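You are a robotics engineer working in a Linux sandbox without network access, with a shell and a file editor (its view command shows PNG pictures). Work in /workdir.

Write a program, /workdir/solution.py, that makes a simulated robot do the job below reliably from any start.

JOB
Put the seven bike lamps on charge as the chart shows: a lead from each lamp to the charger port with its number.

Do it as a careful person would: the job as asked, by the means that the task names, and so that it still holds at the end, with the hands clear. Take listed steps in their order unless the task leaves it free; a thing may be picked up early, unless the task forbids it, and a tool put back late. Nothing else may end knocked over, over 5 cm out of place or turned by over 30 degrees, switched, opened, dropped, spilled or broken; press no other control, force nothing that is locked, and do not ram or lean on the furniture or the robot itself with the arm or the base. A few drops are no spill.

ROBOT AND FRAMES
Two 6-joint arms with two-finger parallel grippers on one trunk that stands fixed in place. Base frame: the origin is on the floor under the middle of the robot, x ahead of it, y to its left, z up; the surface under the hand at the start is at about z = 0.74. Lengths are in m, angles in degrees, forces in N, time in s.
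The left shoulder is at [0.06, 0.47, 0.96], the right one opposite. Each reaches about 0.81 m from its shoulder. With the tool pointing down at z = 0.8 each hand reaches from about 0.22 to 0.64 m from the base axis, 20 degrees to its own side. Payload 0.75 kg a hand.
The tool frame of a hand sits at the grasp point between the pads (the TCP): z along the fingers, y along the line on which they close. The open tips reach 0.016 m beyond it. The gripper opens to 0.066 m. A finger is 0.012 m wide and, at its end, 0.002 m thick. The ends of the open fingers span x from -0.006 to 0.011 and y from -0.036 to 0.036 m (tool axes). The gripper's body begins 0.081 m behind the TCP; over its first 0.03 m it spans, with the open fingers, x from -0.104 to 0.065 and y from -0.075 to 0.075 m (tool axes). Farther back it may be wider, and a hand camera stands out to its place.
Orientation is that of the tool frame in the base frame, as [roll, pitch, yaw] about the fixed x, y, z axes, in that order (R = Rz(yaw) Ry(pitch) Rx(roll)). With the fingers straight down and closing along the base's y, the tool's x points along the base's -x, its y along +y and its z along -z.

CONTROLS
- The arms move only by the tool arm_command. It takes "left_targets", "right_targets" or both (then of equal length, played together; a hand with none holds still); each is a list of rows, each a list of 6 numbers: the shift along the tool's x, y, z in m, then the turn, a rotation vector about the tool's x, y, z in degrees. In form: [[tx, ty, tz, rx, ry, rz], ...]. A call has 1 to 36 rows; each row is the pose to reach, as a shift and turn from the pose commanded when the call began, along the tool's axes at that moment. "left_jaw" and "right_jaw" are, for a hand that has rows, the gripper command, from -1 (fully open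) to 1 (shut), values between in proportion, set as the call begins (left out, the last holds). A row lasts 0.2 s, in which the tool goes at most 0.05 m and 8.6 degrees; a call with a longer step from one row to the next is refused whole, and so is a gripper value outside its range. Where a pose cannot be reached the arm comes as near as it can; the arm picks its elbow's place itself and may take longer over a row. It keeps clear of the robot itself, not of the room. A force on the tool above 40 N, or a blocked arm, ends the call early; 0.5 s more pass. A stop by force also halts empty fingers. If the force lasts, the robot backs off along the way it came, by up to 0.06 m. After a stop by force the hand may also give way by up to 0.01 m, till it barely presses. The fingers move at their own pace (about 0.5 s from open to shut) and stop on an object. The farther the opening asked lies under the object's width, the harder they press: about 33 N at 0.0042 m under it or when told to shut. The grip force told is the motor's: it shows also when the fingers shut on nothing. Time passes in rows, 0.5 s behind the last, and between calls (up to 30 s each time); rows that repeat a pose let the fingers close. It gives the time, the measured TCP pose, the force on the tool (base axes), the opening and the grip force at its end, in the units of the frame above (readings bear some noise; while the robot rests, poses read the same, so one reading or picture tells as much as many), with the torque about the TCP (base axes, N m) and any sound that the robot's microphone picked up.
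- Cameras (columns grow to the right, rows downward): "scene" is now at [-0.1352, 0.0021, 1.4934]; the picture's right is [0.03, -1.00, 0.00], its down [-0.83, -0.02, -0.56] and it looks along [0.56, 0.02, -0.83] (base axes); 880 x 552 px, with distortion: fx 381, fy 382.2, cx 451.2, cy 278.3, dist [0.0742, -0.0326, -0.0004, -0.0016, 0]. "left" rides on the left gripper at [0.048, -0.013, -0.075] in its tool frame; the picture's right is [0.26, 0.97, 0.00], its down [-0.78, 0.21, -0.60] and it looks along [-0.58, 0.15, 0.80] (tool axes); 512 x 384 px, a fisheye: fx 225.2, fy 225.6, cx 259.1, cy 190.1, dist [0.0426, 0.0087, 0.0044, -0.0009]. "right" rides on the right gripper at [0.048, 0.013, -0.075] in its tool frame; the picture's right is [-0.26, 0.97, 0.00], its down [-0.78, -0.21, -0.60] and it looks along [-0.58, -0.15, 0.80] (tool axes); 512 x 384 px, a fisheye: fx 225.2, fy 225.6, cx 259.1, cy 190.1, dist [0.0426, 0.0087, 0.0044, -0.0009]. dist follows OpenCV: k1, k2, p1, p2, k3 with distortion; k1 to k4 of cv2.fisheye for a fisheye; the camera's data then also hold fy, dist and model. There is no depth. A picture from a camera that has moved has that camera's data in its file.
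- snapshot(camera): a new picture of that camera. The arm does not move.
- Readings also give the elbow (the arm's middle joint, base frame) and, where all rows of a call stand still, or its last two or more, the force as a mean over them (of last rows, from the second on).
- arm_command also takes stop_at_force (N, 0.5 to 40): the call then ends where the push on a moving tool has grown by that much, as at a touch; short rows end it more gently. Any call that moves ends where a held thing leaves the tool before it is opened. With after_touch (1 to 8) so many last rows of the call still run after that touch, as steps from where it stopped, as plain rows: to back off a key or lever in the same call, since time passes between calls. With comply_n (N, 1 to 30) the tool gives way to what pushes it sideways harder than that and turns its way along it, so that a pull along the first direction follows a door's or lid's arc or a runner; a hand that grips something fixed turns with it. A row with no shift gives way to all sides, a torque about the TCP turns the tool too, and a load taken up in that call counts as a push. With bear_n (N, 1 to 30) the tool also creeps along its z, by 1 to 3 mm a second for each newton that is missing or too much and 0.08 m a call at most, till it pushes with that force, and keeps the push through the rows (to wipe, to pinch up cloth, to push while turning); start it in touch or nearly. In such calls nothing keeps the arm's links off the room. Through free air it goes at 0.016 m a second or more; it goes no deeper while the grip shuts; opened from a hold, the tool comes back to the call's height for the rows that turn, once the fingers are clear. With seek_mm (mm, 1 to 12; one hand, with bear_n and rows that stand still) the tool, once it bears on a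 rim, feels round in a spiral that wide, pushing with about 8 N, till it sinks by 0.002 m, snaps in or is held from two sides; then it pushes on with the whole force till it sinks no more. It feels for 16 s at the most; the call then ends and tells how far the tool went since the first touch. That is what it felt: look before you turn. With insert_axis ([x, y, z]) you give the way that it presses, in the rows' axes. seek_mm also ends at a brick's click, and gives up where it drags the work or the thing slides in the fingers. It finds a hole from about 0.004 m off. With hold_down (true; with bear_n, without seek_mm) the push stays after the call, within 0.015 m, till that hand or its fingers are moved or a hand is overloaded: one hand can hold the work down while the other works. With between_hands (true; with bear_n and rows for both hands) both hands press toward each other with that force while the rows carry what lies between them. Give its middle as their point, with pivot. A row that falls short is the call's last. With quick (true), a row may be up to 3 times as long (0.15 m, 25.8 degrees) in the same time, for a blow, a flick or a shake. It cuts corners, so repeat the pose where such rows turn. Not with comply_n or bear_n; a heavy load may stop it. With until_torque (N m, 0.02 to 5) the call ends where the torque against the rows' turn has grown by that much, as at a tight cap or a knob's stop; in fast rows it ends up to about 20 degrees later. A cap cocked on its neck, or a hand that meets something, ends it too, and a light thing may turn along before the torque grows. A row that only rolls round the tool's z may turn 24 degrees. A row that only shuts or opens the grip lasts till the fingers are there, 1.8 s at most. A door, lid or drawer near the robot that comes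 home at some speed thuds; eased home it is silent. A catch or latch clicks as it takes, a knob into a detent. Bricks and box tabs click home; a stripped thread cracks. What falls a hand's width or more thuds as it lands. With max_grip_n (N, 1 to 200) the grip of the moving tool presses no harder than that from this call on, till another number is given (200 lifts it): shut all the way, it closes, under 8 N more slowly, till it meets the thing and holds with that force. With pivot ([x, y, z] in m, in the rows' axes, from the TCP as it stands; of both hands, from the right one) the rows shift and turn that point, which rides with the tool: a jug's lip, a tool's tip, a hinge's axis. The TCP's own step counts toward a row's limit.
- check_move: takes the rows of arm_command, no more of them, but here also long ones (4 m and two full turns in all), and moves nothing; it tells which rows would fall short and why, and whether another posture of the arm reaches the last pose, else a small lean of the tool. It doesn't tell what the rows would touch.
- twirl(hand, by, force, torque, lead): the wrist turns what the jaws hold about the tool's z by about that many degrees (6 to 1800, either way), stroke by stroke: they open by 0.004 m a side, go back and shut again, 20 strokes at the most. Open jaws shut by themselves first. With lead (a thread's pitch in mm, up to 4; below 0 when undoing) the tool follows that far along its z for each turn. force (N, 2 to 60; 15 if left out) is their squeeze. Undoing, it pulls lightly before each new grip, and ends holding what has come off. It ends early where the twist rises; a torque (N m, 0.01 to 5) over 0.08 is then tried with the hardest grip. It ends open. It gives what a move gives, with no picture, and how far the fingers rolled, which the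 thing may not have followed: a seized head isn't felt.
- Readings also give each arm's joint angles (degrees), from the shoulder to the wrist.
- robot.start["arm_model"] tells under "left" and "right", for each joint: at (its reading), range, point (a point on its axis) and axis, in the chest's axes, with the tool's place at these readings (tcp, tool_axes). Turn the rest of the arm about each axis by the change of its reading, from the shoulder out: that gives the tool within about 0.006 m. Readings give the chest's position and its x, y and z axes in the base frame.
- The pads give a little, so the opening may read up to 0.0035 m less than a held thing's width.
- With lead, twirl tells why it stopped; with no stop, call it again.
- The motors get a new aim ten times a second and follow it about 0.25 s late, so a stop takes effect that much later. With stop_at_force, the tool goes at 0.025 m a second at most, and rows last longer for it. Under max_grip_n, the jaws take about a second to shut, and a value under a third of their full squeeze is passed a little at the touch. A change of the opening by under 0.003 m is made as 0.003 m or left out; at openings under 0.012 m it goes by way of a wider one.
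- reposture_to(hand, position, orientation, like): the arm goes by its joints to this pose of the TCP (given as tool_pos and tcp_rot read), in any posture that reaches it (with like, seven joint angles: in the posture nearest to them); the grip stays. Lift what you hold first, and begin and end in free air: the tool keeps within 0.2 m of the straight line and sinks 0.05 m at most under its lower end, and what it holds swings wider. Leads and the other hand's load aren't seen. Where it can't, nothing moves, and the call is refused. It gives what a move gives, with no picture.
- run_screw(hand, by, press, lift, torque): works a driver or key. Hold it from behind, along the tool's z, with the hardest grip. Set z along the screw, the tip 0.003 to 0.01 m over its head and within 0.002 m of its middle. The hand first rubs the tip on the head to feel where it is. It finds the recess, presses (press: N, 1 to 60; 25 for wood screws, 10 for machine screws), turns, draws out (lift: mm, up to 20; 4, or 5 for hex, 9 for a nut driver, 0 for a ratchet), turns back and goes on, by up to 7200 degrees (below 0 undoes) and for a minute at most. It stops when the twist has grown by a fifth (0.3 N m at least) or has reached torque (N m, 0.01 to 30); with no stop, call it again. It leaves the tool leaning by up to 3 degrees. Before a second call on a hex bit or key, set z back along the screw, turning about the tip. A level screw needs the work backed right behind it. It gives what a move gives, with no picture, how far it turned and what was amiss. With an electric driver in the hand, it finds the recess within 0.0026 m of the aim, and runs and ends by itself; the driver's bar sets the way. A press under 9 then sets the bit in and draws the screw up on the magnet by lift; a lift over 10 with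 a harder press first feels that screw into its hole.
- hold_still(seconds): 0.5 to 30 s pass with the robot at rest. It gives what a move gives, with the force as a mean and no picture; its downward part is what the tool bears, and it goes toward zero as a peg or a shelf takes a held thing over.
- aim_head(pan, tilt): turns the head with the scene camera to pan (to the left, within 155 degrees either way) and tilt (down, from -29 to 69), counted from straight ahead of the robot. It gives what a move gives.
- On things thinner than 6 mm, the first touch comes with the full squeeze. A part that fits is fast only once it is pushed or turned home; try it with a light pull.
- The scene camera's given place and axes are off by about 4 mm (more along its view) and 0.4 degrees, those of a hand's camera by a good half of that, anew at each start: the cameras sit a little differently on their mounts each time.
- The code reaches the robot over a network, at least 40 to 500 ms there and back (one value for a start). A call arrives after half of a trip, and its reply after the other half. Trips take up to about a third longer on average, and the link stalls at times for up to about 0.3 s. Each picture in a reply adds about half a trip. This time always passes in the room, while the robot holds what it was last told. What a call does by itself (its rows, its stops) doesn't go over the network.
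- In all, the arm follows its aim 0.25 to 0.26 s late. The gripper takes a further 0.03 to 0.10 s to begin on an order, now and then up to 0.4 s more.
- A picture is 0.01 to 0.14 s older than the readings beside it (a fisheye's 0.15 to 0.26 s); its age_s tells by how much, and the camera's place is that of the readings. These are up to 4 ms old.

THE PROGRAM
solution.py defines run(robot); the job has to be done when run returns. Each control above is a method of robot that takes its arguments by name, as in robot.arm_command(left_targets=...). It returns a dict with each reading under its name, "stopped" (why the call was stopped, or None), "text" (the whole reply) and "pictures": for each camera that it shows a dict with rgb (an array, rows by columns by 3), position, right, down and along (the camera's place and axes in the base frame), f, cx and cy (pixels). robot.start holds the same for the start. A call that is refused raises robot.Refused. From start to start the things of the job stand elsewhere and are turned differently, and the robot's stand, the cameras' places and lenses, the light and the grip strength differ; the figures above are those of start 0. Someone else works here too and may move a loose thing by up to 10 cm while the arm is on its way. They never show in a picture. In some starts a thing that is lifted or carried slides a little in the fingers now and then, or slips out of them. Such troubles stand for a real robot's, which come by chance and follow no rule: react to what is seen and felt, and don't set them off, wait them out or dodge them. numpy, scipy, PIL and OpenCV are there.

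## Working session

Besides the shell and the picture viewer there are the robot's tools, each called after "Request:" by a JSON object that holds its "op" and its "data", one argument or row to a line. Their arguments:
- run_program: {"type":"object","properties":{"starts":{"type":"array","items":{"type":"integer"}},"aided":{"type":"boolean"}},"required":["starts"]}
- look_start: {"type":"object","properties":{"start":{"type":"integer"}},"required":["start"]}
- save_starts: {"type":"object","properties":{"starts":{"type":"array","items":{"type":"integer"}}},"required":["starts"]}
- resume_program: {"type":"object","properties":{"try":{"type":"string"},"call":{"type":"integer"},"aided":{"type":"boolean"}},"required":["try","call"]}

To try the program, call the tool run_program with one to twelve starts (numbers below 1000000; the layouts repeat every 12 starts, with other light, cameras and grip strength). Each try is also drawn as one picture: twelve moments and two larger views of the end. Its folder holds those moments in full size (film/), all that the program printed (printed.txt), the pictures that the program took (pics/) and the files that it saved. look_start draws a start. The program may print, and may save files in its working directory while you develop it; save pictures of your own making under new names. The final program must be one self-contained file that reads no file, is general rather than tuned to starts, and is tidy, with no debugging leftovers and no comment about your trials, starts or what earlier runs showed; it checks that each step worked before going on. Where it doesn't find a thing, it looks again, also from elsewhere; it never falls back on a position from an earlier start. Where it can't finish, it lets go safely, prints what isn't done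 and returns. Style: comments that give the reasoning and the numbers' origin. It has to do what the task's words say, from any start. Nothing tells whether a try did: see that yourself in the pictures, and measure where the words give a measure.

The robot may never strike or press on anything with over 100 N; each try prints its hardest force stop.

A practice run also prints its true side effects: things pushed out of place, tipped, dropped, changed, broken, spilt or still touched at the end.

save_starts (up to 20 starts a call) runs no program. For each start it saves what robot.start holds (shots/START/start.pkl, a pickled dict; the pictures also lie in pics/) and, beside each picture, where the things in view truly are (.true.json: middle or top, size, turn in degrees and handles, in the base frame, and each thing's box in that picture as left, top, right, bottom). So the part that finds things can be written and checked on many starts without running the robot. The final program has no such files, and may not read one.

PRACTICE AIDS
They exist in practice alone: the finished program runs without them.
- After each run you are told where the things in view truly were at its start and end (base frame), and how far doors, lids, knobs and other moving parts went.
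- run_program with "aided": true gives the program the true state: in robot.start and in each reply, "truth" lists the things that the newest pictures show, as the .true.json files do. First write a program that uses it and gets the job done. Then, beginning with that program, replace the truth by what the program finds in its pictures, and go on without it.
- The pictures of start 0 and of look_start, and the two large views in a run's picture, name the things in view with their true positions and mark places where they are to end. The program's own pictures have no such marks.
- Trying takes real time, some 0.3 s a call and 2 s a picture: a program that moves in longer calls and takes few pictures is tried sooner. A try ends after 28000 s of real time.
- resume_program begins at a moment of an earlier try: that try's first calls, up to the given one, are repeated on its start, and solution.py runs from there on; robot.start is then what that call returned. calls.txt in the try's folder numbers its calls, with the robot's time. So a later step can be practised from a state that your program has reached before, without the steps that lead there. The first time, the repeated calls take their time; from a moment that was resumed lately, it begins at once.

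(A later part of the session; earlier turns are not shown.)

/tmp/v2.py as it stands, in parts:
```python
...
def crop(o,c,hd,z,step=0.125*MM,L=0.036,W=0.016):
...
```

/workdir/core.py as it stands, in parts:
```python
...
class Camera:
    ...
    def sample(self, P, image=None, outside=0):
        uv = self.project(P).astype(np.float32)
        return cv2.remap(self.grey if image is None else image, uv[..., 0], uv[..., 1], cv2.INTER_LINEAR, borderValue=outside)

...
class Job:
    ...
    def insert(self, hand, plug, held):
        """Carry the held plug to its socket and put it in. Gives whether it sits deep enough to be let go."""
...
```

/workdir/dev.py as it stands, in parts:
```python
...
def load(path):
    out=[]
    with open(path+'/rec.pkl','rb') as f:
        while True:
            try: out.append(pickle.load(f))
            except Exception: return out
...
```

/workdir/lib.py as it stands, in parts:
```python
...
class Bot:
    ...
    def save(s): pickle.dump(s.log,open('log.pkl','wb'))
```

```bash
cd /workdir; cat src/5_model.py dev.py summ.py films.py build.sh
```

```text
# ---------------------------------------------------------------- arm calibration
class ArmModel:
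    SPREAD = np.r_[[1.5, 1.2, 1.5, 3, 2, 3], [2.5] * 3, [0.3] * 3, [5, 5, 1]]
    PLAY = np.array([0.12, 0.1, 0.15, 0.25, 0.25, 0.25])

    def __init__(self, side, start):
        self.side = side
        p, R = read_pose(start, side)
        camera = Camera(start['pictures'][side])
        self.mount_p, self.mount_R = R.T @ (camera.p - p), R.T @ camera.R
        self.x = np.zeros(21)
        self.P = np.diag(np.r_[self.SPREAD, self.PLAY] ** 2)

    def see_fingers(self, raw, gap):
        shift, match = find_mount(raw.placed(self.mount_p, self.mount_R), gap)
        if match > 0.5:
            self.x[6:9] = shift
            self.P[6:9, 6:9] = np.eye(3) * 0.4 ** 2
        return match > 0.5

    def joints_of(self, camera):
        R = camera.R @ self.mount_R.T
        return inverse(self.side, camera.p - R @ self.mount_p, R)

    def tool(self, q, x=None):
        x = self.x if x is None else x
        p, R = forward(self.side, q + x[:6] + x[15:])
        return p + x[12:15] * MM, R

    def mount(self, x=None):
        x = self.x if x is None else x
        return self.mount_p + x[6:9] * MM, from_rotvec(x[9:12]) @ self.mount_R

    def camera(self, camera, q, x=None):
        (p, R), (mp, mR) = self.tool(q, x), self.mount(x)
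        return camera.placed(p + R @ mp, R @ mR)

    def joints_for(self, p, R):
        return inverse(self.side, p - self.x[12:15] * MM, R) - self.x[:6] - self.x[15:]

    def moved(self, keep):
        self.x[15:] *= keep
        self.P[15:] *= keep
        self.P[:, 15:] *= keep
        self.P[15:, 15:] += np.diag(self.PLAY ** 2) * (1 - keep ** 2)

    def linearise(self, predict, x):
        base = predict(x)
        return base, np.stack([(predict(x + d) - base) / 0.01 for d in np.eye(21) * 0.01], -1)

    def update(self, predict, seen, noise):
        x, weight = self.x.copy(), np.ones(len(seen))
        for i in range(5):
            base, J = self.linearise(predict, x)
            if i > 1:
                weight = 1 / (1 + (np.linalg.norm(seen - base, axis=1) / (2.5 * noise)) ** 2)
            H = J.reshape(-1, 21)
            K = np.linalg.solve(H @ self.P @ H.T + np.diag(np.repeat(noise ** 2 / weight, 2)), H @ self.P).T
            x = self.x + K @ ((seen - base).ravel() + H @ (x - self.x))
        return x, self.P - K @ H @ self.P, np.linalg.norm(seen - predict(x), axis=1)

    def register(self, raw, q, station, skip=(), least=1):
        use = np.array([i for i in range(len(MARKS)) if i not in skip])
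        points = station.world(MARKS[use])
        base, J = self.linearise(lambda x: self.camera(raw, q, x).project(points), self.x)
        rough = np.sqrt(np.einsum('nai,ij,naj->n', J, self.P, J)).min() > 6
        found = dark_marks(self.camera(raw, q), station, 0.04 if rough else 0.006)
        if len(found) < least:
            return []
        fits = (np.abs(found[None, :, 2:] - MARK_SIZE[use, None]) < MARK_SIZE[use, None] * (0.4 if rough else 0.2) + 1.6 * MM).all(2)
        best = (0, [])
        spread = np.einsum('nai,ij,mbj->namb', J, self.P, J)
        for i, j in zip(*np.nonzero(fits)):
            pairs, cost = self._grow(i, j, base, spread, found[:, :2], fits, 1.0 if rough else 0.35)
            best = max(best, (len(pairs) - cost / 14, pairs))
        if len(best[1]) < least:
            return []
        i, j = np.array(best[1]).T
        noise = np.where(use[i] >= 14, 0.4, 0.2)
        x, P, miss = self.update(lambda x: self.camera(raw, q, x).project(points[i]), found[j, :2], noise)
        good = miss < 4 * noise
        if good.sum() < max(least, 0.6 * len(i)):
            return []
        self.x, self.P = x, (P + P.T) / 2
        return sorted(use[i[good]].tolist())

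    @staticmethod
    def _grow(i, j, base, spread, seen, fits, noise):
        n = len(base)
        at, C, fits = base.copy(), spread.reshape(2 * n, 2 * n).copy(), fits.copy()
        pairs, cost = [], 0.0
        while True:
            S = C.reshape(n, 2, n, 2)[np.arange(n), :, np.arange(n)] + noise ** 2 * np.eye(2)
            gap = seen[None] - at[:, None]
            d2 = np.einsum('nma,nab,nmb->nm', gap, np.linalg.inv(S), gap)
            if pairs:
                rank = np.where(fits & (d2 < 12), d2 + np.log(np.linalg.det(S))[:, None], np.inf)
                i, j = np.unravel_index(rank.argmin(), rank.shape)
                if np.isinf(rank[i, j]):
                    return pairs, cost
            elif d2[i, j] > 20:
                return [], 0.0
            K = C[:, 2 * i:2 * i + 2] @ np.linalg.inv(S[i])
            at, C = at + (K @ gap[i, j]).reshape(n, 2), C - K @ C[2 * i:2 * i + 2]
            fits[i], fits[:, j] = False, False
            pairs.append((i, j))
            cost += d2[i, j]

def read_pose(reply, side):
    return np.array(reply[side + '_tool_pos'], float), Rotation.from_euler('xyz', reply[side + '_tcp_rot'], degrees=True).as_matrix()


"""Development only: records every call and reply, and can replay an earlier record up to a call."""
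import pickle, time
class Stop(BaseException): pass
def load(path):
    out=[]
    with open(path+'/rec.pkl','rb') as f:
        while True:
            try: out.append(pickle.load(f))
            except Exception: return out
class Refused(Exception): pass
class Recorder:
    def __init__(s,robot,replay=None,upto=10**9,save=True):
        s.robot=robot; s.old=load(replay) if replay else None; s.upto=upto if replay else 0; s.n=0; s.k=0
        s.Refused=robot.Refused if robot else Refused
        s.start=s.old[0][2] if replay else robot.start
        s.f=open('rec.pkl','wb') if save else None; s.put(('start',{},s.start,0))
    def put(s,e):
        if s.f: pickle.dump(e,s.f); s.f.flush()
    def __getattr__(s,name):
        def call(**k):
            if s.n<s.upto:
                s.k+=1
                if s.k>=len(s.old): raise Stop()
                e=s.old[s.k]
                if e[0]!=name: print('REPLAY MISMATCH',s.k,name,e[0]); raise Stop()
                s.put(e); s.n+=1
                if isinstance(e[2],str): raise s.Refused(e[2])
                return e[2]
            if s.robot is None: raise Stop()
            t=time.time(); s.n+=1
            try: r=getattr(s.robot,name)(**k)
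            except s.Refused as x:
                s.put((name,k,str(x),0)); raise
            s.put((name,k,r,time.time()-t)); return r
        return call

import numpy as np
np.set_printoptions(precision=1,suppress=True,linewidth=220)
REC=[None]; LOG=[None]
def log(*a):
    if LOG[0] is None: return
    r=REC[0]; print('%4d'%(r.n if r else 0),*a,file=LOG[0],flush=True)
def begin(robot,**k):
    LOG[0]=open('log.txt','w'); REC[0]=Recorder(robot,**k); return REC[0]
T0=time.time()
def real(): return int(time.time()-T0)
def start_number():
    import os
    try: return int(os.getcwd().split('start')[-1])
    except ValueError: return 0
import sys,glob,re
K={'black wide':'Bw','white wide':'Ww','round':'R','small flat':'S'}
for d in sorted(glob.glob('runs/%s_*'%sys.argv[1])):
    if len(sys.argv)>2 and d.split('start')[-1] not in sys.argv[2:]: continue
    out=[]
    for l in open(d+'/log.txt'):
        m=re.search(r'== connect (.*) socket (\d+) attempt (\d+) t ([\d.]+)',l)
        if m: out.append('\n  %s %s%s:'%(m[4].split('.')[0],K[m[1]],m[2]) if m[3]=='0' else '|'); continue
        if '-- shift' in l: out.append('sh'+K[l.split('shift ')[1].strip()])
        elif ' take ' in l: out.append('g'+l.split()[-1])
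        elif 'SEEK' in l: out.append('SNAP' if 'SEEK snap' in l else 'k')
        elif ' press ' in l: out.append('p')
        elif 'HEARD' in l and 'snap' in l: out.append('!')
        elif 'HEARD' in l: out.append(l.split()[-1])
        elif 'regrip' in l: out.append('rg')
        elif 'spot' in l: out.append('lay')
        elif 'PUT OFF' in l or 'DOUBT' in l: out.append(l[5:].strip())
        elif 'hover' in l and float(re.search(r'match (-?[\d.]+)',l)[1])<0.5: out.append('nohover')
        elif ' view ' in l: out.append('v')
    s=' '.join(out).replace('! SNAP','K!').replace('v v','vv').replace('v v','vv').replace('p p','pp').replace('p p','pp').replace('p !','p!').replace('! p','p!')
    print(d.split('_')[-1],s.replace('\n ',' ;'))
import sys
from PIL import Image, ImageDraw
run=sys.argv[1]; starts=sys.argv[2:]
box=(95,60,245,150); S=2.6; w,h=int((box[2]-box[0])*S),int((box[3]-box[1])*S)
W=Image.new('RGB',(w*4,h*3*len(starts)))
for n,s in enumerate(starts):
    im=Image.open(f'runs/{run}_start{s}/film.png').convert('RGB')
    for k in range(12):
        t=im.crop((k%4*320,k//4*200,k%4*320+320,k//4*200+200)); c=t.crop(box).resize((w,h),Image.BICUBIC); c.paste(t.crop((0,0,45,16)),(0,0)); W.paste(c,(k%4*w,(n*3+k//4)*h))
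W.save('/tmp/a.png')
cd /workdir; cat src/[0-9]*.py > core.py; cp core.py solution.py
```

```bash
cd /workdir; sed -n 270,297p src/8_job.py; python summ.py 014
```

```text
            if cost < best[0]:
                best = cost, place
        log('spot', best[0], best[1] * [1e3, 1e3, 1])  #DEV
        return best[1]

    def lay_down(self, hand, plug, grip, way=()):
        """Set the held plug down at a free spot, or, if it snags on the way there, under the hand."""
        if hand.gap() > 1.5 * MM:
            place = self.free_spot(hand, plug, grip)
            p, R = grip_pose(on_table(place), place[2], grip)
            high = max([pose[0][2] for pose in way] + [p[2] + 0.06])
            if self.carry(hand, plug, [*way, (np.r_[p[:2], high], R), (p + 0.015 * UP, R)]):
                plug.place = place
            else:
                at, R = hand.pose()
                p = np.array([min(at[0], self.station.origin[0] - 0.07), at[1], p[2]])
        if hand.gap() > 1.5 * MM:
            hand.move((p + MM * UP, R), step=0.006, free=False)
        self.let_go(hand, plug.kind.width + 10 * MM)
        plug.dragged = True
        self.robot.snapshot(camera='scene')  #DEV

    def shift(self, plug):
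        """Move a plug that is out of its hand's reach, hemmed in or under a cable to a better place."""
        log('-- shift', plug.kind.name)  #DEV
        kind, options = plug.kind, []
        for hand, lean, backward in itertools.product(self.hands, (10, 18, 26, 34), (False, True)):
            for toe in (5 * MM, -14 * MM):
start36 vvvvvv  ; 40 Bw2: v g16.8 k pp K!  ; 118 R10: v g10.4 K! v shBw g16.8 lay v shR g10.4 lay  ; 194 S11: v g11.8 k pp k pp k ppp!  ; 314 Ww5: v g16.8 K!  ; 345 Ww6: v g16.8 K!  ; 384 S12: v g11.8 K!  ; 422 S13: v shS g12.0 lay | v g11.8 k K!  ; 516 Ww4: v g17.2 k ppppp lay | v g16.8 k ppppp rg pppp rg pp!  ; 670 Bw0: vvvvvvvvvvvvvvvvvvvvvv PUT OFF a black wide plug was not found again  ; 745 Bw1: vv g16.8 K!  ; 797 R7: vv g10.4 k p!  ; 838 Bw3:
start37 vvvvvvvvvvv  ; 68 Bw0: v g16.8 k ppppp!  ; 142 R8: v g10.4 k ppppp!  ; 210 Bw2: v g16.8 K! v shS g12.0 lay  ; 270 R10: v g10.4 k ppppp rg pp rg pp!  ; 358 Bw3: v shBw g16.8 lay | v g16.8 k ppppp rg pppp rg p! v shWw g16.8 lay  ; 512 R9: v shR g10.6 lay | v g10.4 k ppp!  ; 605 S11: vvvvv shS g0.0 | v g11.8 K!  ; 678 Ww5: vv g16.8 k ppppp rg pp!  ; 762 Bw1: v g16.8 k pp lay | v g17.0 lay | v g18.2 lay | vvvvvvvvvvvvvvvvvvvvvv PUT OFF a black wide plug was not found again  ; 997 Ww6:
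start38 vvvvvvv shR g10.6 lay  ; 77 S11: v g11.8 K!  ; 123 Ww5: v g16.7 k pppp!  ; 186 Bw0: v g16.7 k ppppp! v shR g10.6 lay  ; 279 R8: vv g10.6 k pp!  ; 336 Bw1: v g16.7 K!  ; 385 R7: vvvv shR g10.6 lay | vvvv shR g2.3 lay | vvvv g10.3 k ppppp rg pppp rg pppp rg pppp rg lay | vvvvvvvvvvvvv nohover | vv nohover | vv nohover | vv nohover | vv nohover PUT OFF a round plug would not go in  ; 734 Bw2: v g16.7 K!  ; 772 R10: vv shR g10.6 lay | v g10.3 K!  ; 855 Bw3: v shBw g16.7 lay | v g16.7 k ppppp!  ; 951 R9: v g10.3 k ppppp rg ppp!  ; 1043 S12:
start39 vvvvvv  ; 39 Bw2: vvvv g16.8 K!  ; 83 R10: vvvv g10.4 K!  ; 128 S11: v g11.9 K!  ; 167 Ww5: v g16.8 k ppppp!  ; 226 Bw3: v g8.9 lay | v g16.9 k pp k pp k lay | vv g16.8 k ppppp! v shR g10.4 lay  ; 443 R9: v shR g10.4 lay | v g10.4 k ppppp rg pp!  ; 536 S12: v shS g11.8 lay | v g11.8 k ppppp rg pp!  ; 635 Ww6: v shWw g17.0 lay | v g19.1 lay | v g8.9 lay | v nohover | v g8.9 lay |
start40 vvvvvv  ; 53 Bw0: vv g16.9 K!  ; 100 R8: v g10.4 k ppp!  ; 167 Bw2: v g16.9 K!  ; 216 R10: v g10.4 K!  ; 264 Bw3: v shBw g16.9 lay | v g16.9 K! v shWw g16.9 lay v shS g11.7 lay  ; 392 R9: v shR g10.4 lay | v shR g3.9 lay | v g10.1 K!  ; 493 S11: v shS g1.8 lay | v g11.7 K!  ; 560 Ww5: v g16.9 k ppppp rg pppp rg ppp!  ; 674 Ww6: v shWw g3.9 lay | v g16.9 K!  ; 741 S12: v g11.7 K!  ; 784 S13: vv shWw g18.2 lay | v g7.8 lay | v g14.3 lay | v g14.3 lay | v g7.8 lay | v g13.8 lay |
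start41 vvvvvvvvvvvvv shBw g16.9 lay v shR g10.7 lay  ; 106 S11: v g11.7 K!  ; 144 Ww5: v g16.9 K!  ; 173 S12: v shS g11.7 lay | vv shWw g16.9 lay | v g12.0 K!  ; 260 Ww6: v shWw g16.9 lay | v g19.0 lay | v g16.9 k k ppppp rg p!  ; 421 Bw0: v g16.9 K!  ; 458 R8: v g10.4 k ppppp k k lay | v g10.4 k K!  ; 660 Bw1: v g16.9 lay | vvvv g16.9 lay | vvvv g16.9 lay | vvvv g16.9 lay |
start42 vvvvvvvvvv  ; 55 Bw0: v g16.7 k ppppp! v shWw g16.7 lay  ; 144 R8: v g10.3 K!  ; 180 Bw2: v g16.7 k ppppp!  ; 241 R10: v g10.6 K! v shBw g16.7 lay v shR g10.3 lay  ; 324 S11: v shS g1.9 lay | vv g11.8 K!  ; 373 Ww5: v g16.7 k ppppp rg pppp rg ppp!  ; 464 Ww6: v shWw g16.7 lay | v shWw g16.7 lay | v g16.7 k ppppp!  ; 561 S12: v g11.8 K!  ; 596 S13: v shS g11.8 lay | v shS g2.3 lay | vv shWw g9.1 lay | v shS g11.8 lay | v shS g11.8 lay | v g11.8 K!  ; 762 Ww4: v shWw nohover | v shWw nohover | v shWw | v shWw nohover | v shWw nohover | v shWw nohover |
start43 vvvvvvvv shBw g16.8 lay vv shR g10.4 lay  ; 106 Bw0: vv shBw g3.7 lay | vvvv g16.8 K!  ; 194 R8: v g10.4 K!  ; 243 Bw2: vv nohover | vv g16.8 k pppp! v shS g11.8 lay  ; 360 R10: v g11.0 lay pop | v shR g10.4 lay | v g10.4 K!  ; 450 S11: v g11.9 K!  ; 504 Ww5: v g16.8 K!  ; 551 Bw3: vvvv shBw g16.9 lay pop | vv g16.8 k k k ppppp rg pppp rg pppp rg ppp! vvvvvvvvvvvvvvvvvvvvvv PUT OFF a white wide plug was not found again  ; 865 S12:
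start44 vvvvvv  ; 50 Bw0: v g16.8 k ppppp rg ppp! v shBw g16.9 lay thud v shR g10.4 lay  ; 183 R8: v g10.4 k ppppp rg pppp!  ; 273 Bw1: v g16.8 k ppppp rg ppp!  ; 363 R7: v shR g3.9 lay | v g10.6 k p!  ; 444 Bw2: v g16.9 K! v shWw g1.5 v shS g11.8 lay  ; 519 R10: v g10.4 K!  ; 565 Bw3: v shBw g16.9 lay | v g16.9 K! vvvv  ; 643 R9: v shR g3.3 lay | vv shR g3.9 lay | vvvvv nohover | vvvv nohover | vv nohover | vv nohover | vvvv nohover | vv nohover PUT OFF a round plug would not go in  ; 821 S11: v g11.8 k k pp k ppppp!  ; 960 Ww5:
start45 vvvvvv  ; 41 Bw0: vv shBw g17.0 lay | v g16.6 k ppppp rg ppp!  ; 149 R8: v shR g10.6 lay | v g10.2 k p!  ; 211 Bw2: v g17.0 K! v shS g11.8 lay  ; 263 R10: v g0.0 | v g0.0 shR nohover | v g10.6 K!  ; 338 Bw3: v shBw g17.0 lay | v g16.6 k pp!  ; 408 R9: v shR g10.2 lay | v shR g10.6 lay | v g10.2 k ppppp!  ; 525 S11: vv g11.8 K!  ; 567 Ww5: v g17.0 K!  ; 602 Ww6: v g16.6 k ppppp rg pppp!  ; 683 S12: v g11.8 K!  ; 715 S13: v g7.7 lay | v g7.7 lay | v g7.7 lay | v g7.7 lay | v g8.0 lay | v g7.7 lay | v shS g7.7 lay | v g7.7 lay PUT OFF a small flat plug would not go in  ; 886 Bw1: v g17.0 thud | v g16.6 K!  ; 947 R7:
start46 vvvvvvvvvvv  ; 56 Bw0: v g16.7 K!  ; 91 R8: v g10.5 K!  ; 130 Bw2: v g17.0 k ppppp rg pppp rg pp!  ; 217 R10: v g10.5 k ppp!  ; 270 S11: v g11.9 K!  ; 309 Ww5: v g16.7 K!  ; 346 Bw3: v shBw g16.7 lay | v g16.7 k pp k ppppp rg ppp! v shWw g16.7 lay  ; 501 R9: v shR g10.5 lay | v g10.2 k pp!  ; 571 Ww6: v g17.0 K!  ; 605 S12: v g11.9 k pp k ppppp!  ; 698 S13: v shS nohover | v shS g0.0 | v shS g11.9 lay | v shS g11.9 lay | v shS g11.9 lay | v g11.9 K!  ; 844 Ww4:
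start47 vvvvvv  ; 47 Bw2: v g16.8 K! v  ; 95 R10: v g10.5 k ppppp rg pppp rg pppp rg pppp rg lay | v g10.5 k ppppp rg ppp! v shR g10.5 lay v shWw g16.9 lay  ; 379 S12: vvvv g11.8 K!  ; 428 Ww6: v g16.9 K!  ; 464 S11: vvvvvvvv shS g11.8 lay | v g11.8 k k ppppp k lay | v g11.8 k ppppp rg pp!  ; 781 Ww5: v g0.0 | v g16.9 K!  ; 859 Bw3: v g16.9 k pp k ppppp rg pppp rg ppp!  ; 1003 R9:
```

View /workdir/start0/pics/000_scene.png

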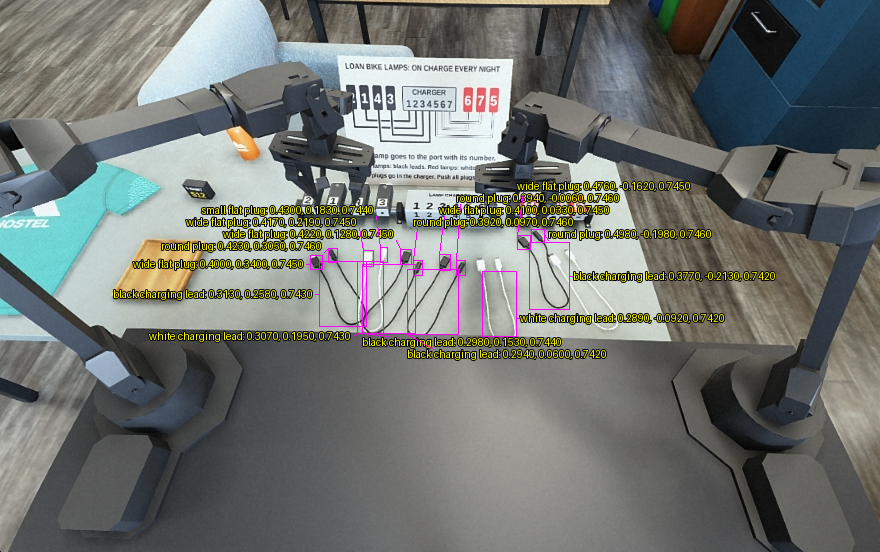

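```bash
cd /workdir; ls shots shots/0 shots/0/pics runs/014_start41; du -sh runs shots; df -h . | tail -1; python -c "
from PIL import Image
print(Image.open('runs/014_start41/film.png').size)"; cat > /tmp/lay.py <<'E'
import pickle,sys,numpy as np,cv2
sys.path.insert(0,'/workdir')
import core
X,Y=np.meshgrid(np.arange(0.60,0.12,-0.002),np.arange(0.60,-0.50,-0.002),indexing='ij')
T=[]
for s in range(12):
    st=pickle.load(open(f'/workdir/shots/{s}/start.pkl','rb'))
    c=core.Camera(st['pictures']['scene'])
    im=c.sample(np.stack([X,Y,np.full_like(X,0.742)],-1),c.rgb).copy()
    cv2.putText(im,str(s),(5,20),0,0.7,(255,0,0),2)
    for x in (0.2,0.3,0.4,0.5): cv2.line(im,(0,int((0.6-x)/.002)),(12,int((0.6-x)/.002)),(255,0,0),1)
    for y in np.arange(-.4,.6,.1): cv2.line(im,(int((0.6-y)/.002),228),(int((0.6-y)/.002),240),(255,255,0) if abs(y)<.01 else (255,0,0),1)
    T.append(im)
cv2.imwrite('/tmp/a.png',np.vstack([np.hstack(T[i:i+3]) for i in range(0,12,3)])[...,::-1])
E
python /tmp/lay.py
```

```text
runs/014_start41:
calls.txt
film.png
log.txt
printed.txt
solution.py

shots:
0
1
10
11
2
3
4
5
6
7
8
9

shots/0:
left.png
pics
right.png
scene.png
start.pkl

shots/0/pics:
000_left.json
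000_left.png
000_left.true.json
000_right.json
000_right.png
000_right.true.json
000_scene.json
000_scene.png
000_scene.true.json
738M	runs
61M	shots
/dev/vda        252G  2.4G   79G   3% /
(1280, 1000)
```

View /tmp/a.png

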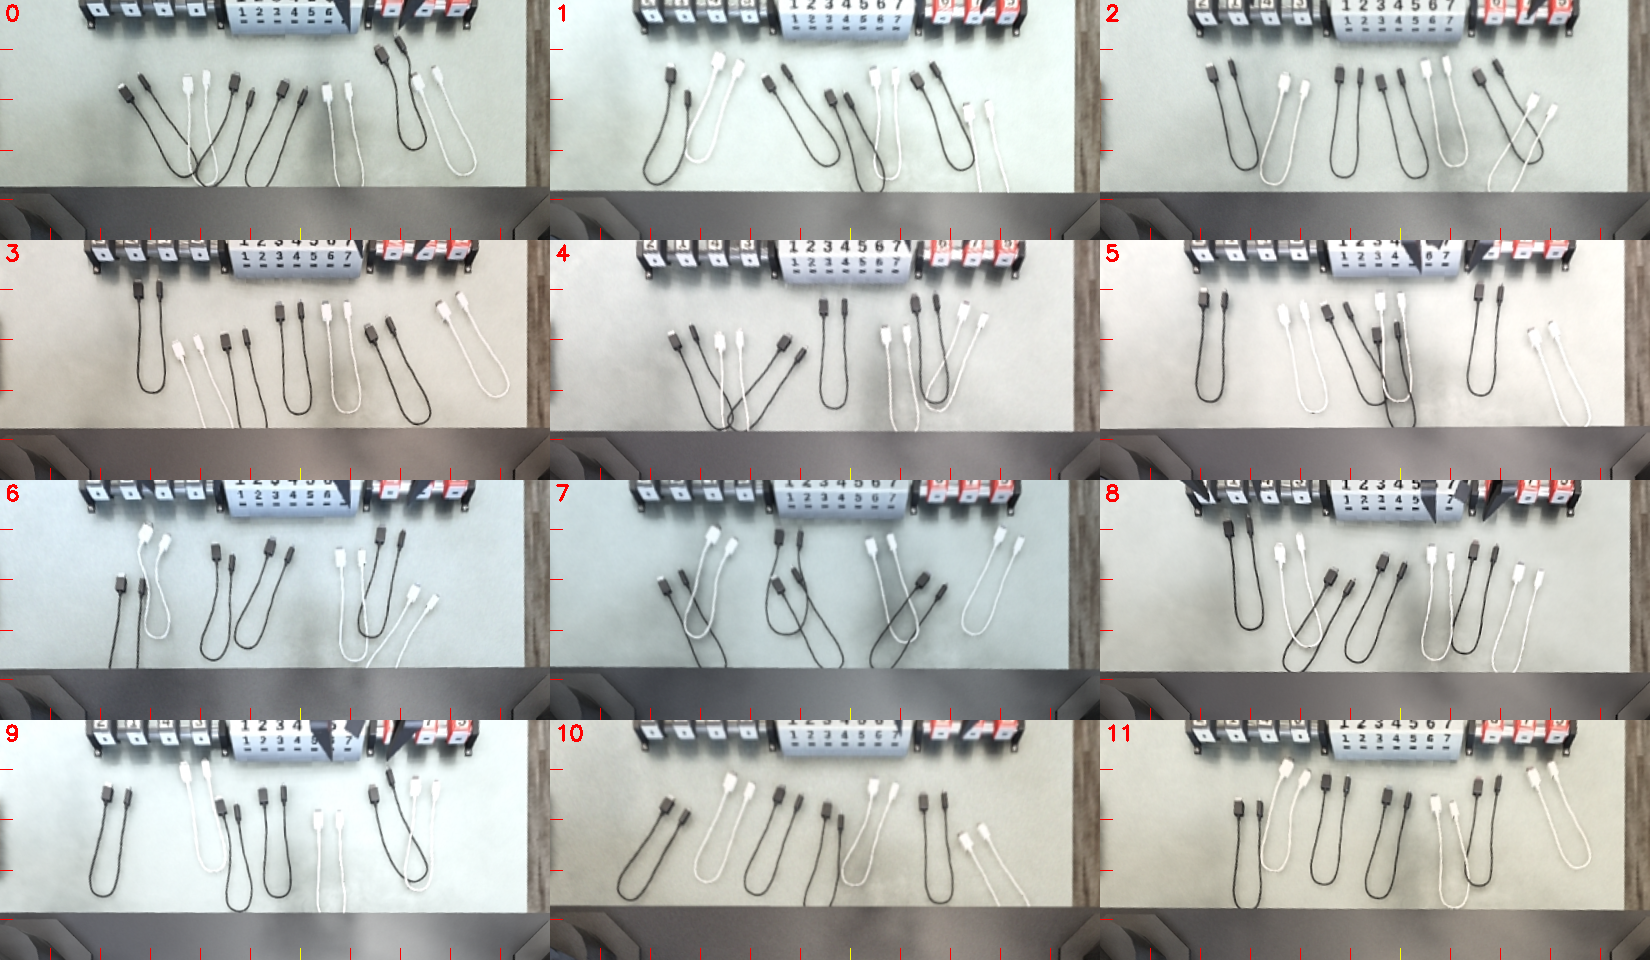

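```bash
cd /workdir; python - <<'E'
from PIL import Image
im=Image.open('runs/014_start41/film.png'); im.crop((0,600,1280,1000)).save('/tmp/a.png')
E
sed -n '/socket 1 attempt 0/,$p' runs/014_start41/log.txt | cut -c1-230 | head -50; tail -40 runs/014_start41/calls.txt | cut -c1-200 | head -5
```

```text
 342 == connect black wide socket 1 attempt 0 t 660.1 real 5216
 344 view 0.452 0.395 be(469,395,-3)0.83 rd(467,353,-6)0.87
 344 lean 0.8136120244585838 14
 346 hover left black wide Grip(toe=np.float64(0.0058127834118519), opening=0.032, lean=14, backward=False) match 0.80 [-0.2 -0.1 -0.8] at [469.  395.   -4.1] [7]
 346    clear [0. 0. 0. 0. 0. 0. 0. 0. 0.] Grip(toe=np.float64(0.0058127834118519), opening=0.032, lean=14, backward=False)
 349 take off [-0.6  0.4  0.2] dz -0.0 gap 16.9
 352    held black wide match 0.52 [-0.1  0.  -0.   0.6  0.2]
 352    held black wide match 0.51 [-0.  -0.1 -0.4  1.1 -0.3]
 352    held black wide match 0.51 [ 0.  -0.1 -0.5  1.2 -0.3]
 352   see [24.  -3.9  1. ] [7, 15, 19] t 676.4
 356    held black wide match 0.14 [-0.4  0.2  0.2 -0.8 -0.2]
 356    held black wide match 0.34 [ 8.3 -0.3  0.3 -1.4  1.7]
 356    held black wide match 0.39 [ 12.8  -0.2  -4.7 -10.1   0.3]
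 356   see [-10.4  -1.7   1.2] [3, 4, 9, 18, 19] t 681.3
 356 spot 1.3342255430278 [412.  184.   -0.3]
 361 == connect black wide socket 1 attempt 1 t 688.3 real 5376
 363 view 0.412 0.184 be(420,185,-29)0.82 rd(438,306,29)0.87
 365 view 0.342 0.184 be(420,185,-30)0.87 rd(439,307,29)0.86 rd(342,-65,-2)0.72
 367 view 0.412 0.274 be(420,185,-30)0.83 rd(439,307,28)0.86
 369 view 0.412 0.094 be(421,185,-30)0.86 rd(439,307,30)0.78 st(461,103,-173)0.67
 369    moved black wide [412.  184.   -0.3] [420.  184.9 -29.6]
 369    moved round [466.5 352.7  -5.9] [438.3 306.3  28.6]
 369    moved round [421.7   6.5  43.2] [341.5 -65.1  -1.9]
 369 lean 0.3067468486987256 16
 371 hover left black wide Grip(toe=np.float64(0.00668980551792397), opening=0.032, lean=16, backward=False) match 0.84 [ 0.4 -0.1 -0.4] at [420.4 184.9 -30. ] [14]
 371    clear [0. 0. 0. 0. 0. 0. 0. 0. 0.] Grip(toe=np.float64(0.00668980551792397), opening=0.032, lean=16, backward=False)
 374 take off [-3.8  7.   1.4] dz -0.3 gap 16.9
 377    held black wide match 0.51 [0.9 0.1 0.2 1.6 0. ]
 377    held black wide match 0.52 [0.5 0.  0.6 3.4 0.2]
 377    held black wide match 0.51 [ 0.2 -0.   1.2  2.9  0.4]
 377   see [24.1 -3.   2. ] [1, 7, 15, 19] t 712.6
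 381    held black wide match 0.20 [-0.3  0.3  0.5  1.2 -0.5]
 381    held black wide match 0.22 [ 3.1 -0.1 -3.2 -9.8  0.2]
 381    held black wide match 0.42 [ 14.2   0.   -5.1 -11.5   0.8]
 381   see [-11.3  -2.8   1.2] [3, 4, 9, 18, 19] t 718.1
 381 spot 1.2354331880066964 [364.  104.   -0.3]
 386 == connect black wide socket 1 attempt 2 t 725.0 real 5530
 388 view 0.364 0.104 rd(409,257,30)0.88 be(371,108,-42)0.82 rd(342,-65,-1)0.84 rd(495,37,33)0.83 rd(439,77,30)0.62
 390 view 0.294 0.104 be(371,108,-42)0.85 rd(411,258,30)0.84 rd(496,37,33)0.73 st(463,37,100)0.60
 392 view 0.364 0.194 be(371,107,-43)0.86 rd(409,257,30)0.86
 394 view 0.364 0.014 be(371,107,-42)0.86 rd(343,-64,2)0.81 rd(496,38,30)0.77
 394    moved black wide [364.  -56.  -35.3] [347.3 -49.7 -10. ]
 394    moved black wide [364.  104.   -0.3] [371.3 106.9 -42.8]
 394    moved round [ 343.5  -42.6 -168.7] [494.7  37.2  32.5]
 394    moved round [438.3 306.3  28.6] [409.4 256.8  30.3]
 394 lean 0.1795807823296928 16
 396 hover left black wide Grip(toe=np.float64(0.00668980551792397), opening=0.032, lean=16, backward=False) match 0.78 [ 0.   1.2 -0.4] at [371.3 108.1 -43.2] [2, 3, 4, 9, 16, 17, 18, 19]
 396    clear [0. 0. 0. 0. 0. 0. 0. 0. 0.] Grip(toe=np.float64(0.00668980551792397), opening=0.032, lean=16, backward=False)
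 399 take off [-2.4  5.3  1. ] dz -0.3 gap 16.9
 402    held black wide match 0.38 [ 0.5  0.1  0.1  2.4 -0.4]
399 743.8 s arm_command
400 748.3 s arm_command
401 749.9 s arm_command
402 750.0 s snapshot
403 751.9 s arm_command
```

View /tmp/a.png

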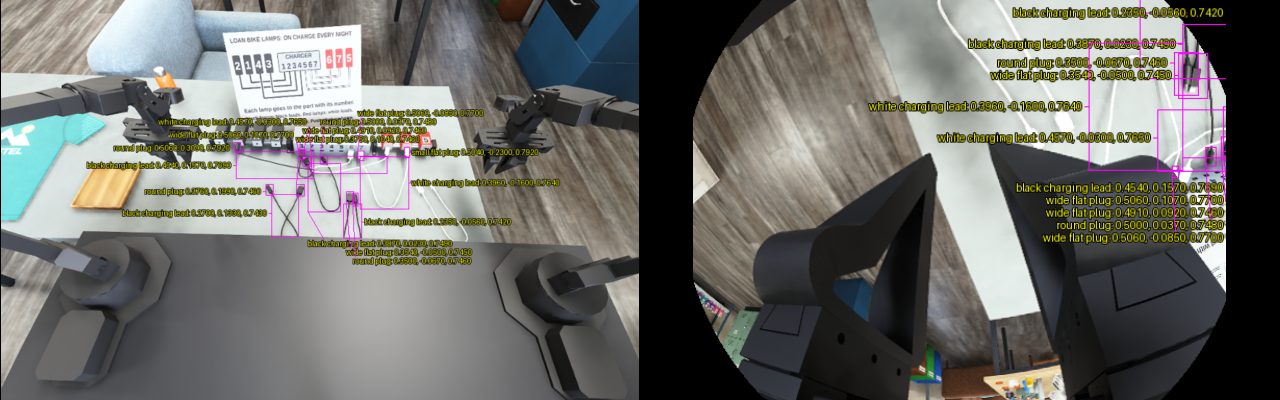

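```bash
cd /workdir; for s in 37 47; do grep -E "connect|SEEK|press|  see|HEARD|STOP|regrip|sitting|held" runs/014_start$s/log.txt | cut -c1-130 | head -64; echo; done
```

```text
  39 == connect black wide socket 0 attempt 0 t 68.9 real 317
  50    held black wide match 0.79 [ 0.2 -0.2 -0.2  1.3  0. ]
  50   see [24.1 -1.9  1.2] [0, 4, 5, 7, 8, 14, 18] t 94.0
  54    held black wide match 0.71 [ 0.1 -0.1 -0.1 -0.1 -0.2]
  54   see [ 1.6 -2.5 -0.1] [3, 4, 5, 8, 14, 18] t 100.2
  56    STOP left stopped in row 2 (left hand): the force on the tool changed by as much as was asked; the commanded pose now li
  56   SEEK no [-6.2  0.4  0.7] 19.7s
  57    held black wide match 0.62 [ 0.   0.2  0.2 -3.1  0.3]
  57    held black wide match 0.65 [-0.3  0.2  0.7 -6.1  0.3]
  57    held black wide match 0.65 [-0.3  0.2  0.7 -6.9  0.2]
  57   see [-6.1  0.2 -2.7] [3, 4, 8, 9, 17, 18] t 119.9
  58   press 12 False [-6.2  0.1 -2.8] [-20.3, 6.4, 2.9]
  59   press 12 False [-6.3  0.1 -2.7] [-24.8, 9.3, 4.0]
  61    held black wide match 0.67 [ 0.1  0.1 -0.   0.3  0.1]
  61    held black wide match 0.67 [ 0.2  0.1 -0.2  0.1  0.1]
  61    held black wide match 0.67 [ 0.3  0.1 -0.3  0.   0.1]
  61   see [-6.   0.3 -2.5] [3, 4, 8, 9, 17, 18] t 125.9
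  62   press 12 True [-6.2  0.2 -2.5] [-21.8, 7.2, 4.8]
  63   press 18 False [-6.4  0.2 -2.4] [-25.3, 6.3, 5.4]
  64    HEARD snap
  64   press 18 True [-8.8  0.1 -2.5] [-20.9, 2.1, 4.5]
  68   sitting black wide 0 match 0.78 [ 0.1  0.3  0.  -1.  -0.9]
  70 == connect round socket 8 attempt 0 t 142.8 real 707
  80    held round match 0.75 [ 0.9 -0.1 -0.   0.8  0.2]
  80   see [23.2 -0.7  0.4] [8, 10] t 161.7
  84    held round match 0.73 [-0.2 -0.  -0.1  0.9  0.1]
  84   see [ 1.6 -1.6  0.7] [10] t 167.9
  86    STOP left stopped in row 1 (left hand): the force on the tool changed by as much as was asked; the commanded pose now li
  86   SEEK no [-5.8 -0.2  0.6] 19.3s
  87    held round match 0.68 [-0.8  0.  -0.2  0.2  0.4]
  87    held round match 0.73 [-0.2 -0.   0.8 -8.1 -0.4]
  87   see [-5.6  0.3 -3.5] [10] t 187.2
  88   press 12 False [-5.6  0.3 -3.4] [-15.1, 1.0, 1.0]
  89   press 12 False [-5.7  0.2 -3.4] [-17.5, 1.5, 3.2]
  91    held round match 0.72 [ 0.1 -0.   0.1 -0.8 -0.3]
  91   see [-5.7  0.4 -3.9] [10] t 193.4
  92   press 12 True [-6.1  0.3 -3.6] [-21.3, 3.4, 5.6]
  93   press 18 False [-6.2  0.2 -3.8] [-25.0, 2.7, 5.5]
  94    HEARD snap
  94   press 18 True [-9.9  0.2 -3.4] [-15.4, -1.5, 1.8]
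  98   sitting round 8 match 0.81 [-0.3  0.3  0.  -0.9 -1. ]
 100 == connect black wide socket 2 attempt 0 t 210.5 real 1003
 110    held black wide match 0.81 [-0.  -0.1 -0.2  0.9 -0.1]
 110   see [24.6 -4.6  0.9] [6, 9, 16, 20] t 230.1
 114    held black wide match 0.74 [ 0.   0.  -0.1  0.2 -0. ]
 114   see [ 2.3 -2.2  0.1] [4, 5, 6, 9, 19, 20] t 235.9
 115    HEARD snap
 115    STOP left stopped in row 3 (left hand): it sank and bears again, or is held from two sides; the commanded pose is now th
 115   SEEK snap [-8.1  0.1  0.6] 6.5s
 118   sitting black wide 2 match 0.76 [-0.1  0.2  0.  -1.1  0. ]
 132 == connect round socket 10 attempt 0 t 270.9 real 1230
 142    held round match 0.75 [ 2.4 -0.   0.2  0.2  0.6]
 142   see [25.3 -5.1  9.6] [1, 3, 15, 16] t 289.7
 146    held round match 0.74 [ 0.3  0.1  0.1 -0.6  0.2]
 146   see [ 1.7 -3.3  0.6] [1, 3, 7, 14, 15, 16] t 297.3
 147    STOP left stopped in row 3 (left hand): it sank and bears again, or is held from two sides; the commanded pose is now th
 147   SEEK no [-6.4 -0.1  0.7] 14.4s
 148    held round match 0.68 [-0.8 -0.  -0.2 -1.   0.4]
 148    held round match 0.71 [-0.3  0.   0.2 -6.1  0.1]
 148   see [-5.9  0.1 -2.2] [1, 3, 7, 14, 15, 16] t 311.7
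 149   press 12 False [-7.1  0.3 -0.7] [-24.2, 10.0, 15.7]
 150   press 12 False [-7.6  0.1  0.6] [-25.8, 10.7, 17.3]
 152    held round match 0.72 [-0.5 -0.1 -0.1 -2.1  0.8]
 152   see [-6.7 -0.2  0.1] [1, 3, 7, 14, 15] t 317.7

  28 == connect black wide socket 2 attempt 0 t 47.2 real 232
  38    held black wide match 0.78 [ 0.6  0.1  0.1  0.8 -0.3]
  38   see [23.  -1.7  0.9] [2, 6, 8, 9, 16, 20] t 67.3
  42    held black wide match 0.77 [ 0.1  0.1 -0.1  0.3 -0. ]
  42   see [ 2.5 -1.8 -0. ] [4, 5, 6, 9, 16, 20] t 73.4
  43    HEARD snap
  43    STOP left stopped in row 3 (left hand): it sank and bears again, or is held from two sides; the commanded pose is now th
  43   SEEK snap [-8.7  0.4  1.2] 13.7s
  46   sitting black wide 2 match 0.77 [-0.1  0.3  0.  -1.1 -0.1]
  50 == connect round socket 10 attempt 0 t 95.0 real 548
  60    held round match 0.75 [ 0.2  0.1 -0.   0.5 -0. ]
  60   see [27.3 -3.4  3.4] [1, 3, 15, 16] t 115.8
  64    held round match 0.68 [ 0.   0.1  0.   0.2 -0. ]
  64   see [ 2.4 -2.   0.2] [0, 1, 3, 7, 14, 15, 16] t 122.4
  66    STOP left stopped in row 2 (left hand): the force on the tool changed by as much as was asked; the commanded pose now li
  66   SEEK no [-7.1  0.4  1.2] 19.5s
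  67    held round match 0.65 [-1.7  0.  -0.3  0.5  0.6]
  67    held round match 0.66 [-1.5  0.1 -0.2 -1.6  0.3]
  67    held round match 0.77 [ -1.3  -0.1   2.4 -13.   -0.7]
  67   see [-5.8  1.1 -6.5] [0, 1, 3, 7, 8, 14, 15, 16] t 141.9
  68   press 12 False [-6.2  0.7 -6.2] [-22.8, 6.0, 9.8]
  69   press 12 False [-6.4  0.7 -6.2] [-22.2, 5.5, 8.9]
  71    held round match 0.71 [-0.5 -0.1 -0.1  0.4  0. ]
  71   see [-5.5  1.2 -5.8] [0, 1, 7, 8, 14, 15] t 148.0
  72   press 12 True [-5.7  0.8 -5.8] [-20.5, 6.3, 7.1]
  73   press 18 False [-5.9  0.6 -5.8] [-24.1, 4.8, 9.0]
  74   press 18 True [-6.1  0.6 -5.2] [-25.9, 3.7, 6.9]
  76    held round match 0.71 [-0.4  0.  -0.  -0.  -0.1]
  76   see [-5.3  1.1 -5. ] [0, 1, 7, 8, 14, 15, 16] t 159.8
  79   sitting round 10 match 0.68 [ 3.3  0.4  0.  -0.9 -0.8]
  82   regrip gap 10.6 [ 3.8  0.  10.3]
  83   press 12 False [-6.7  0.3 -0. ] [-20.8, 5.3, 7.4]
  84   press 18 False [-6.8  0.3  0. ] [-25.7, 5.5, 6.8]
  85   press 18 True [-7.1  0.5  0.1] [-23.3, 5.0, 5.5]
  86   press 24 False [-7.3  0.4  0.2] [-28.3, 3.1, 6.2]
  90   sitting round 10 match 0.69 [ 2.2  0.3  0.  -1.4 -0.5]
  93   regrip gap 10.6 [ 4.7  0.  11.2]
  94   press 12 False [-7.5  0.2 -0.2] [-19.1, 5.6, 5.3]
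  95   press 18 False [-7.9  0.1 -0. ] [-26.2, 5.7, 5.9]
  96   press 18 True [-8.1  0.1  0.1] [-23.8, 5.0, 7.7]
  97   press 24 False [-8.3 -0.   0.2] [-31.1, 5.2, 7.4]
 101   sitting round 10 match 0.67 [ 1.5  0.3  0.1 -1.3 -0.8]
 104   regrip gap 10.5 [ 3.9  0.  10.8]
 105   press 12 False [-8.3  0.1 -0.2] [-19.1, 5.9, 3.6]
 106   press 18 False [-8.7 -0.1 -0.1] [-23.3, 3.7, 3.4]
 107   press 18 True [-9.   0.1  0.2] [-23.8, 4.2, 8.6]
 108   press 24 False [-9.1  0.   0.2] [-29.6, 5.3, 5.6]
 112   sitting round 10 match 0.69 [ 1.5  0.2  0.  -1.2 -0.4]
 115   regrip gap 10.5 [ 4.8  0.  10.4]
 124 == connect round socket 10 attempt 1 t 244.2 real 1079
 134    held round match 0.77 [ 0.1  0.3  0.1  1.8 -0.3]
 134   see [22.9 -1.8 -1. ] [0, 1, 3, 7, 15, 16] t 264.1
 138    held round match 0.71 [-0.3  0.1 -0.   0.4  0.1]
 138   see [ 2.9 -2.4  0.4] [0, 1, 3, 7, 14, 15, 16] t 269.8
 140    STOP left stopped in row 2 (left hand): the force on the tool changed by as much as was asked; the commanded pose now li
 140   SEEK no [-7.2  0.   1.2] 19.6s
 141    held round match 0.63 [-1.3 -0.  -0.3  1.6  0.3]
 141    held round match 0.67 [-1.7 -0.1 -1.2  4.9  0.5]
 141    held round match 0.69 [ -1.8   0.    2.3 -11.8   0.2]
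 141   see [-5.3  0.3 -6. ] [0, 1, 7, 8, 9, 14, 15, 16] t 289.4
 142   press 12 False [-5.6 -0.3 -5.9] [-16.8, 3.8, 1.9]
 143   press 12 False [-5.8 -0.2 -5.9] [-18.6, 4.7, 4.8]
 145    held round match 0.67 [-0.2 -0.   0.1 -0.5  0.2]
 145    held round match 0.68 [-0.2  0.1  0.9 -3.6  0.5]
```

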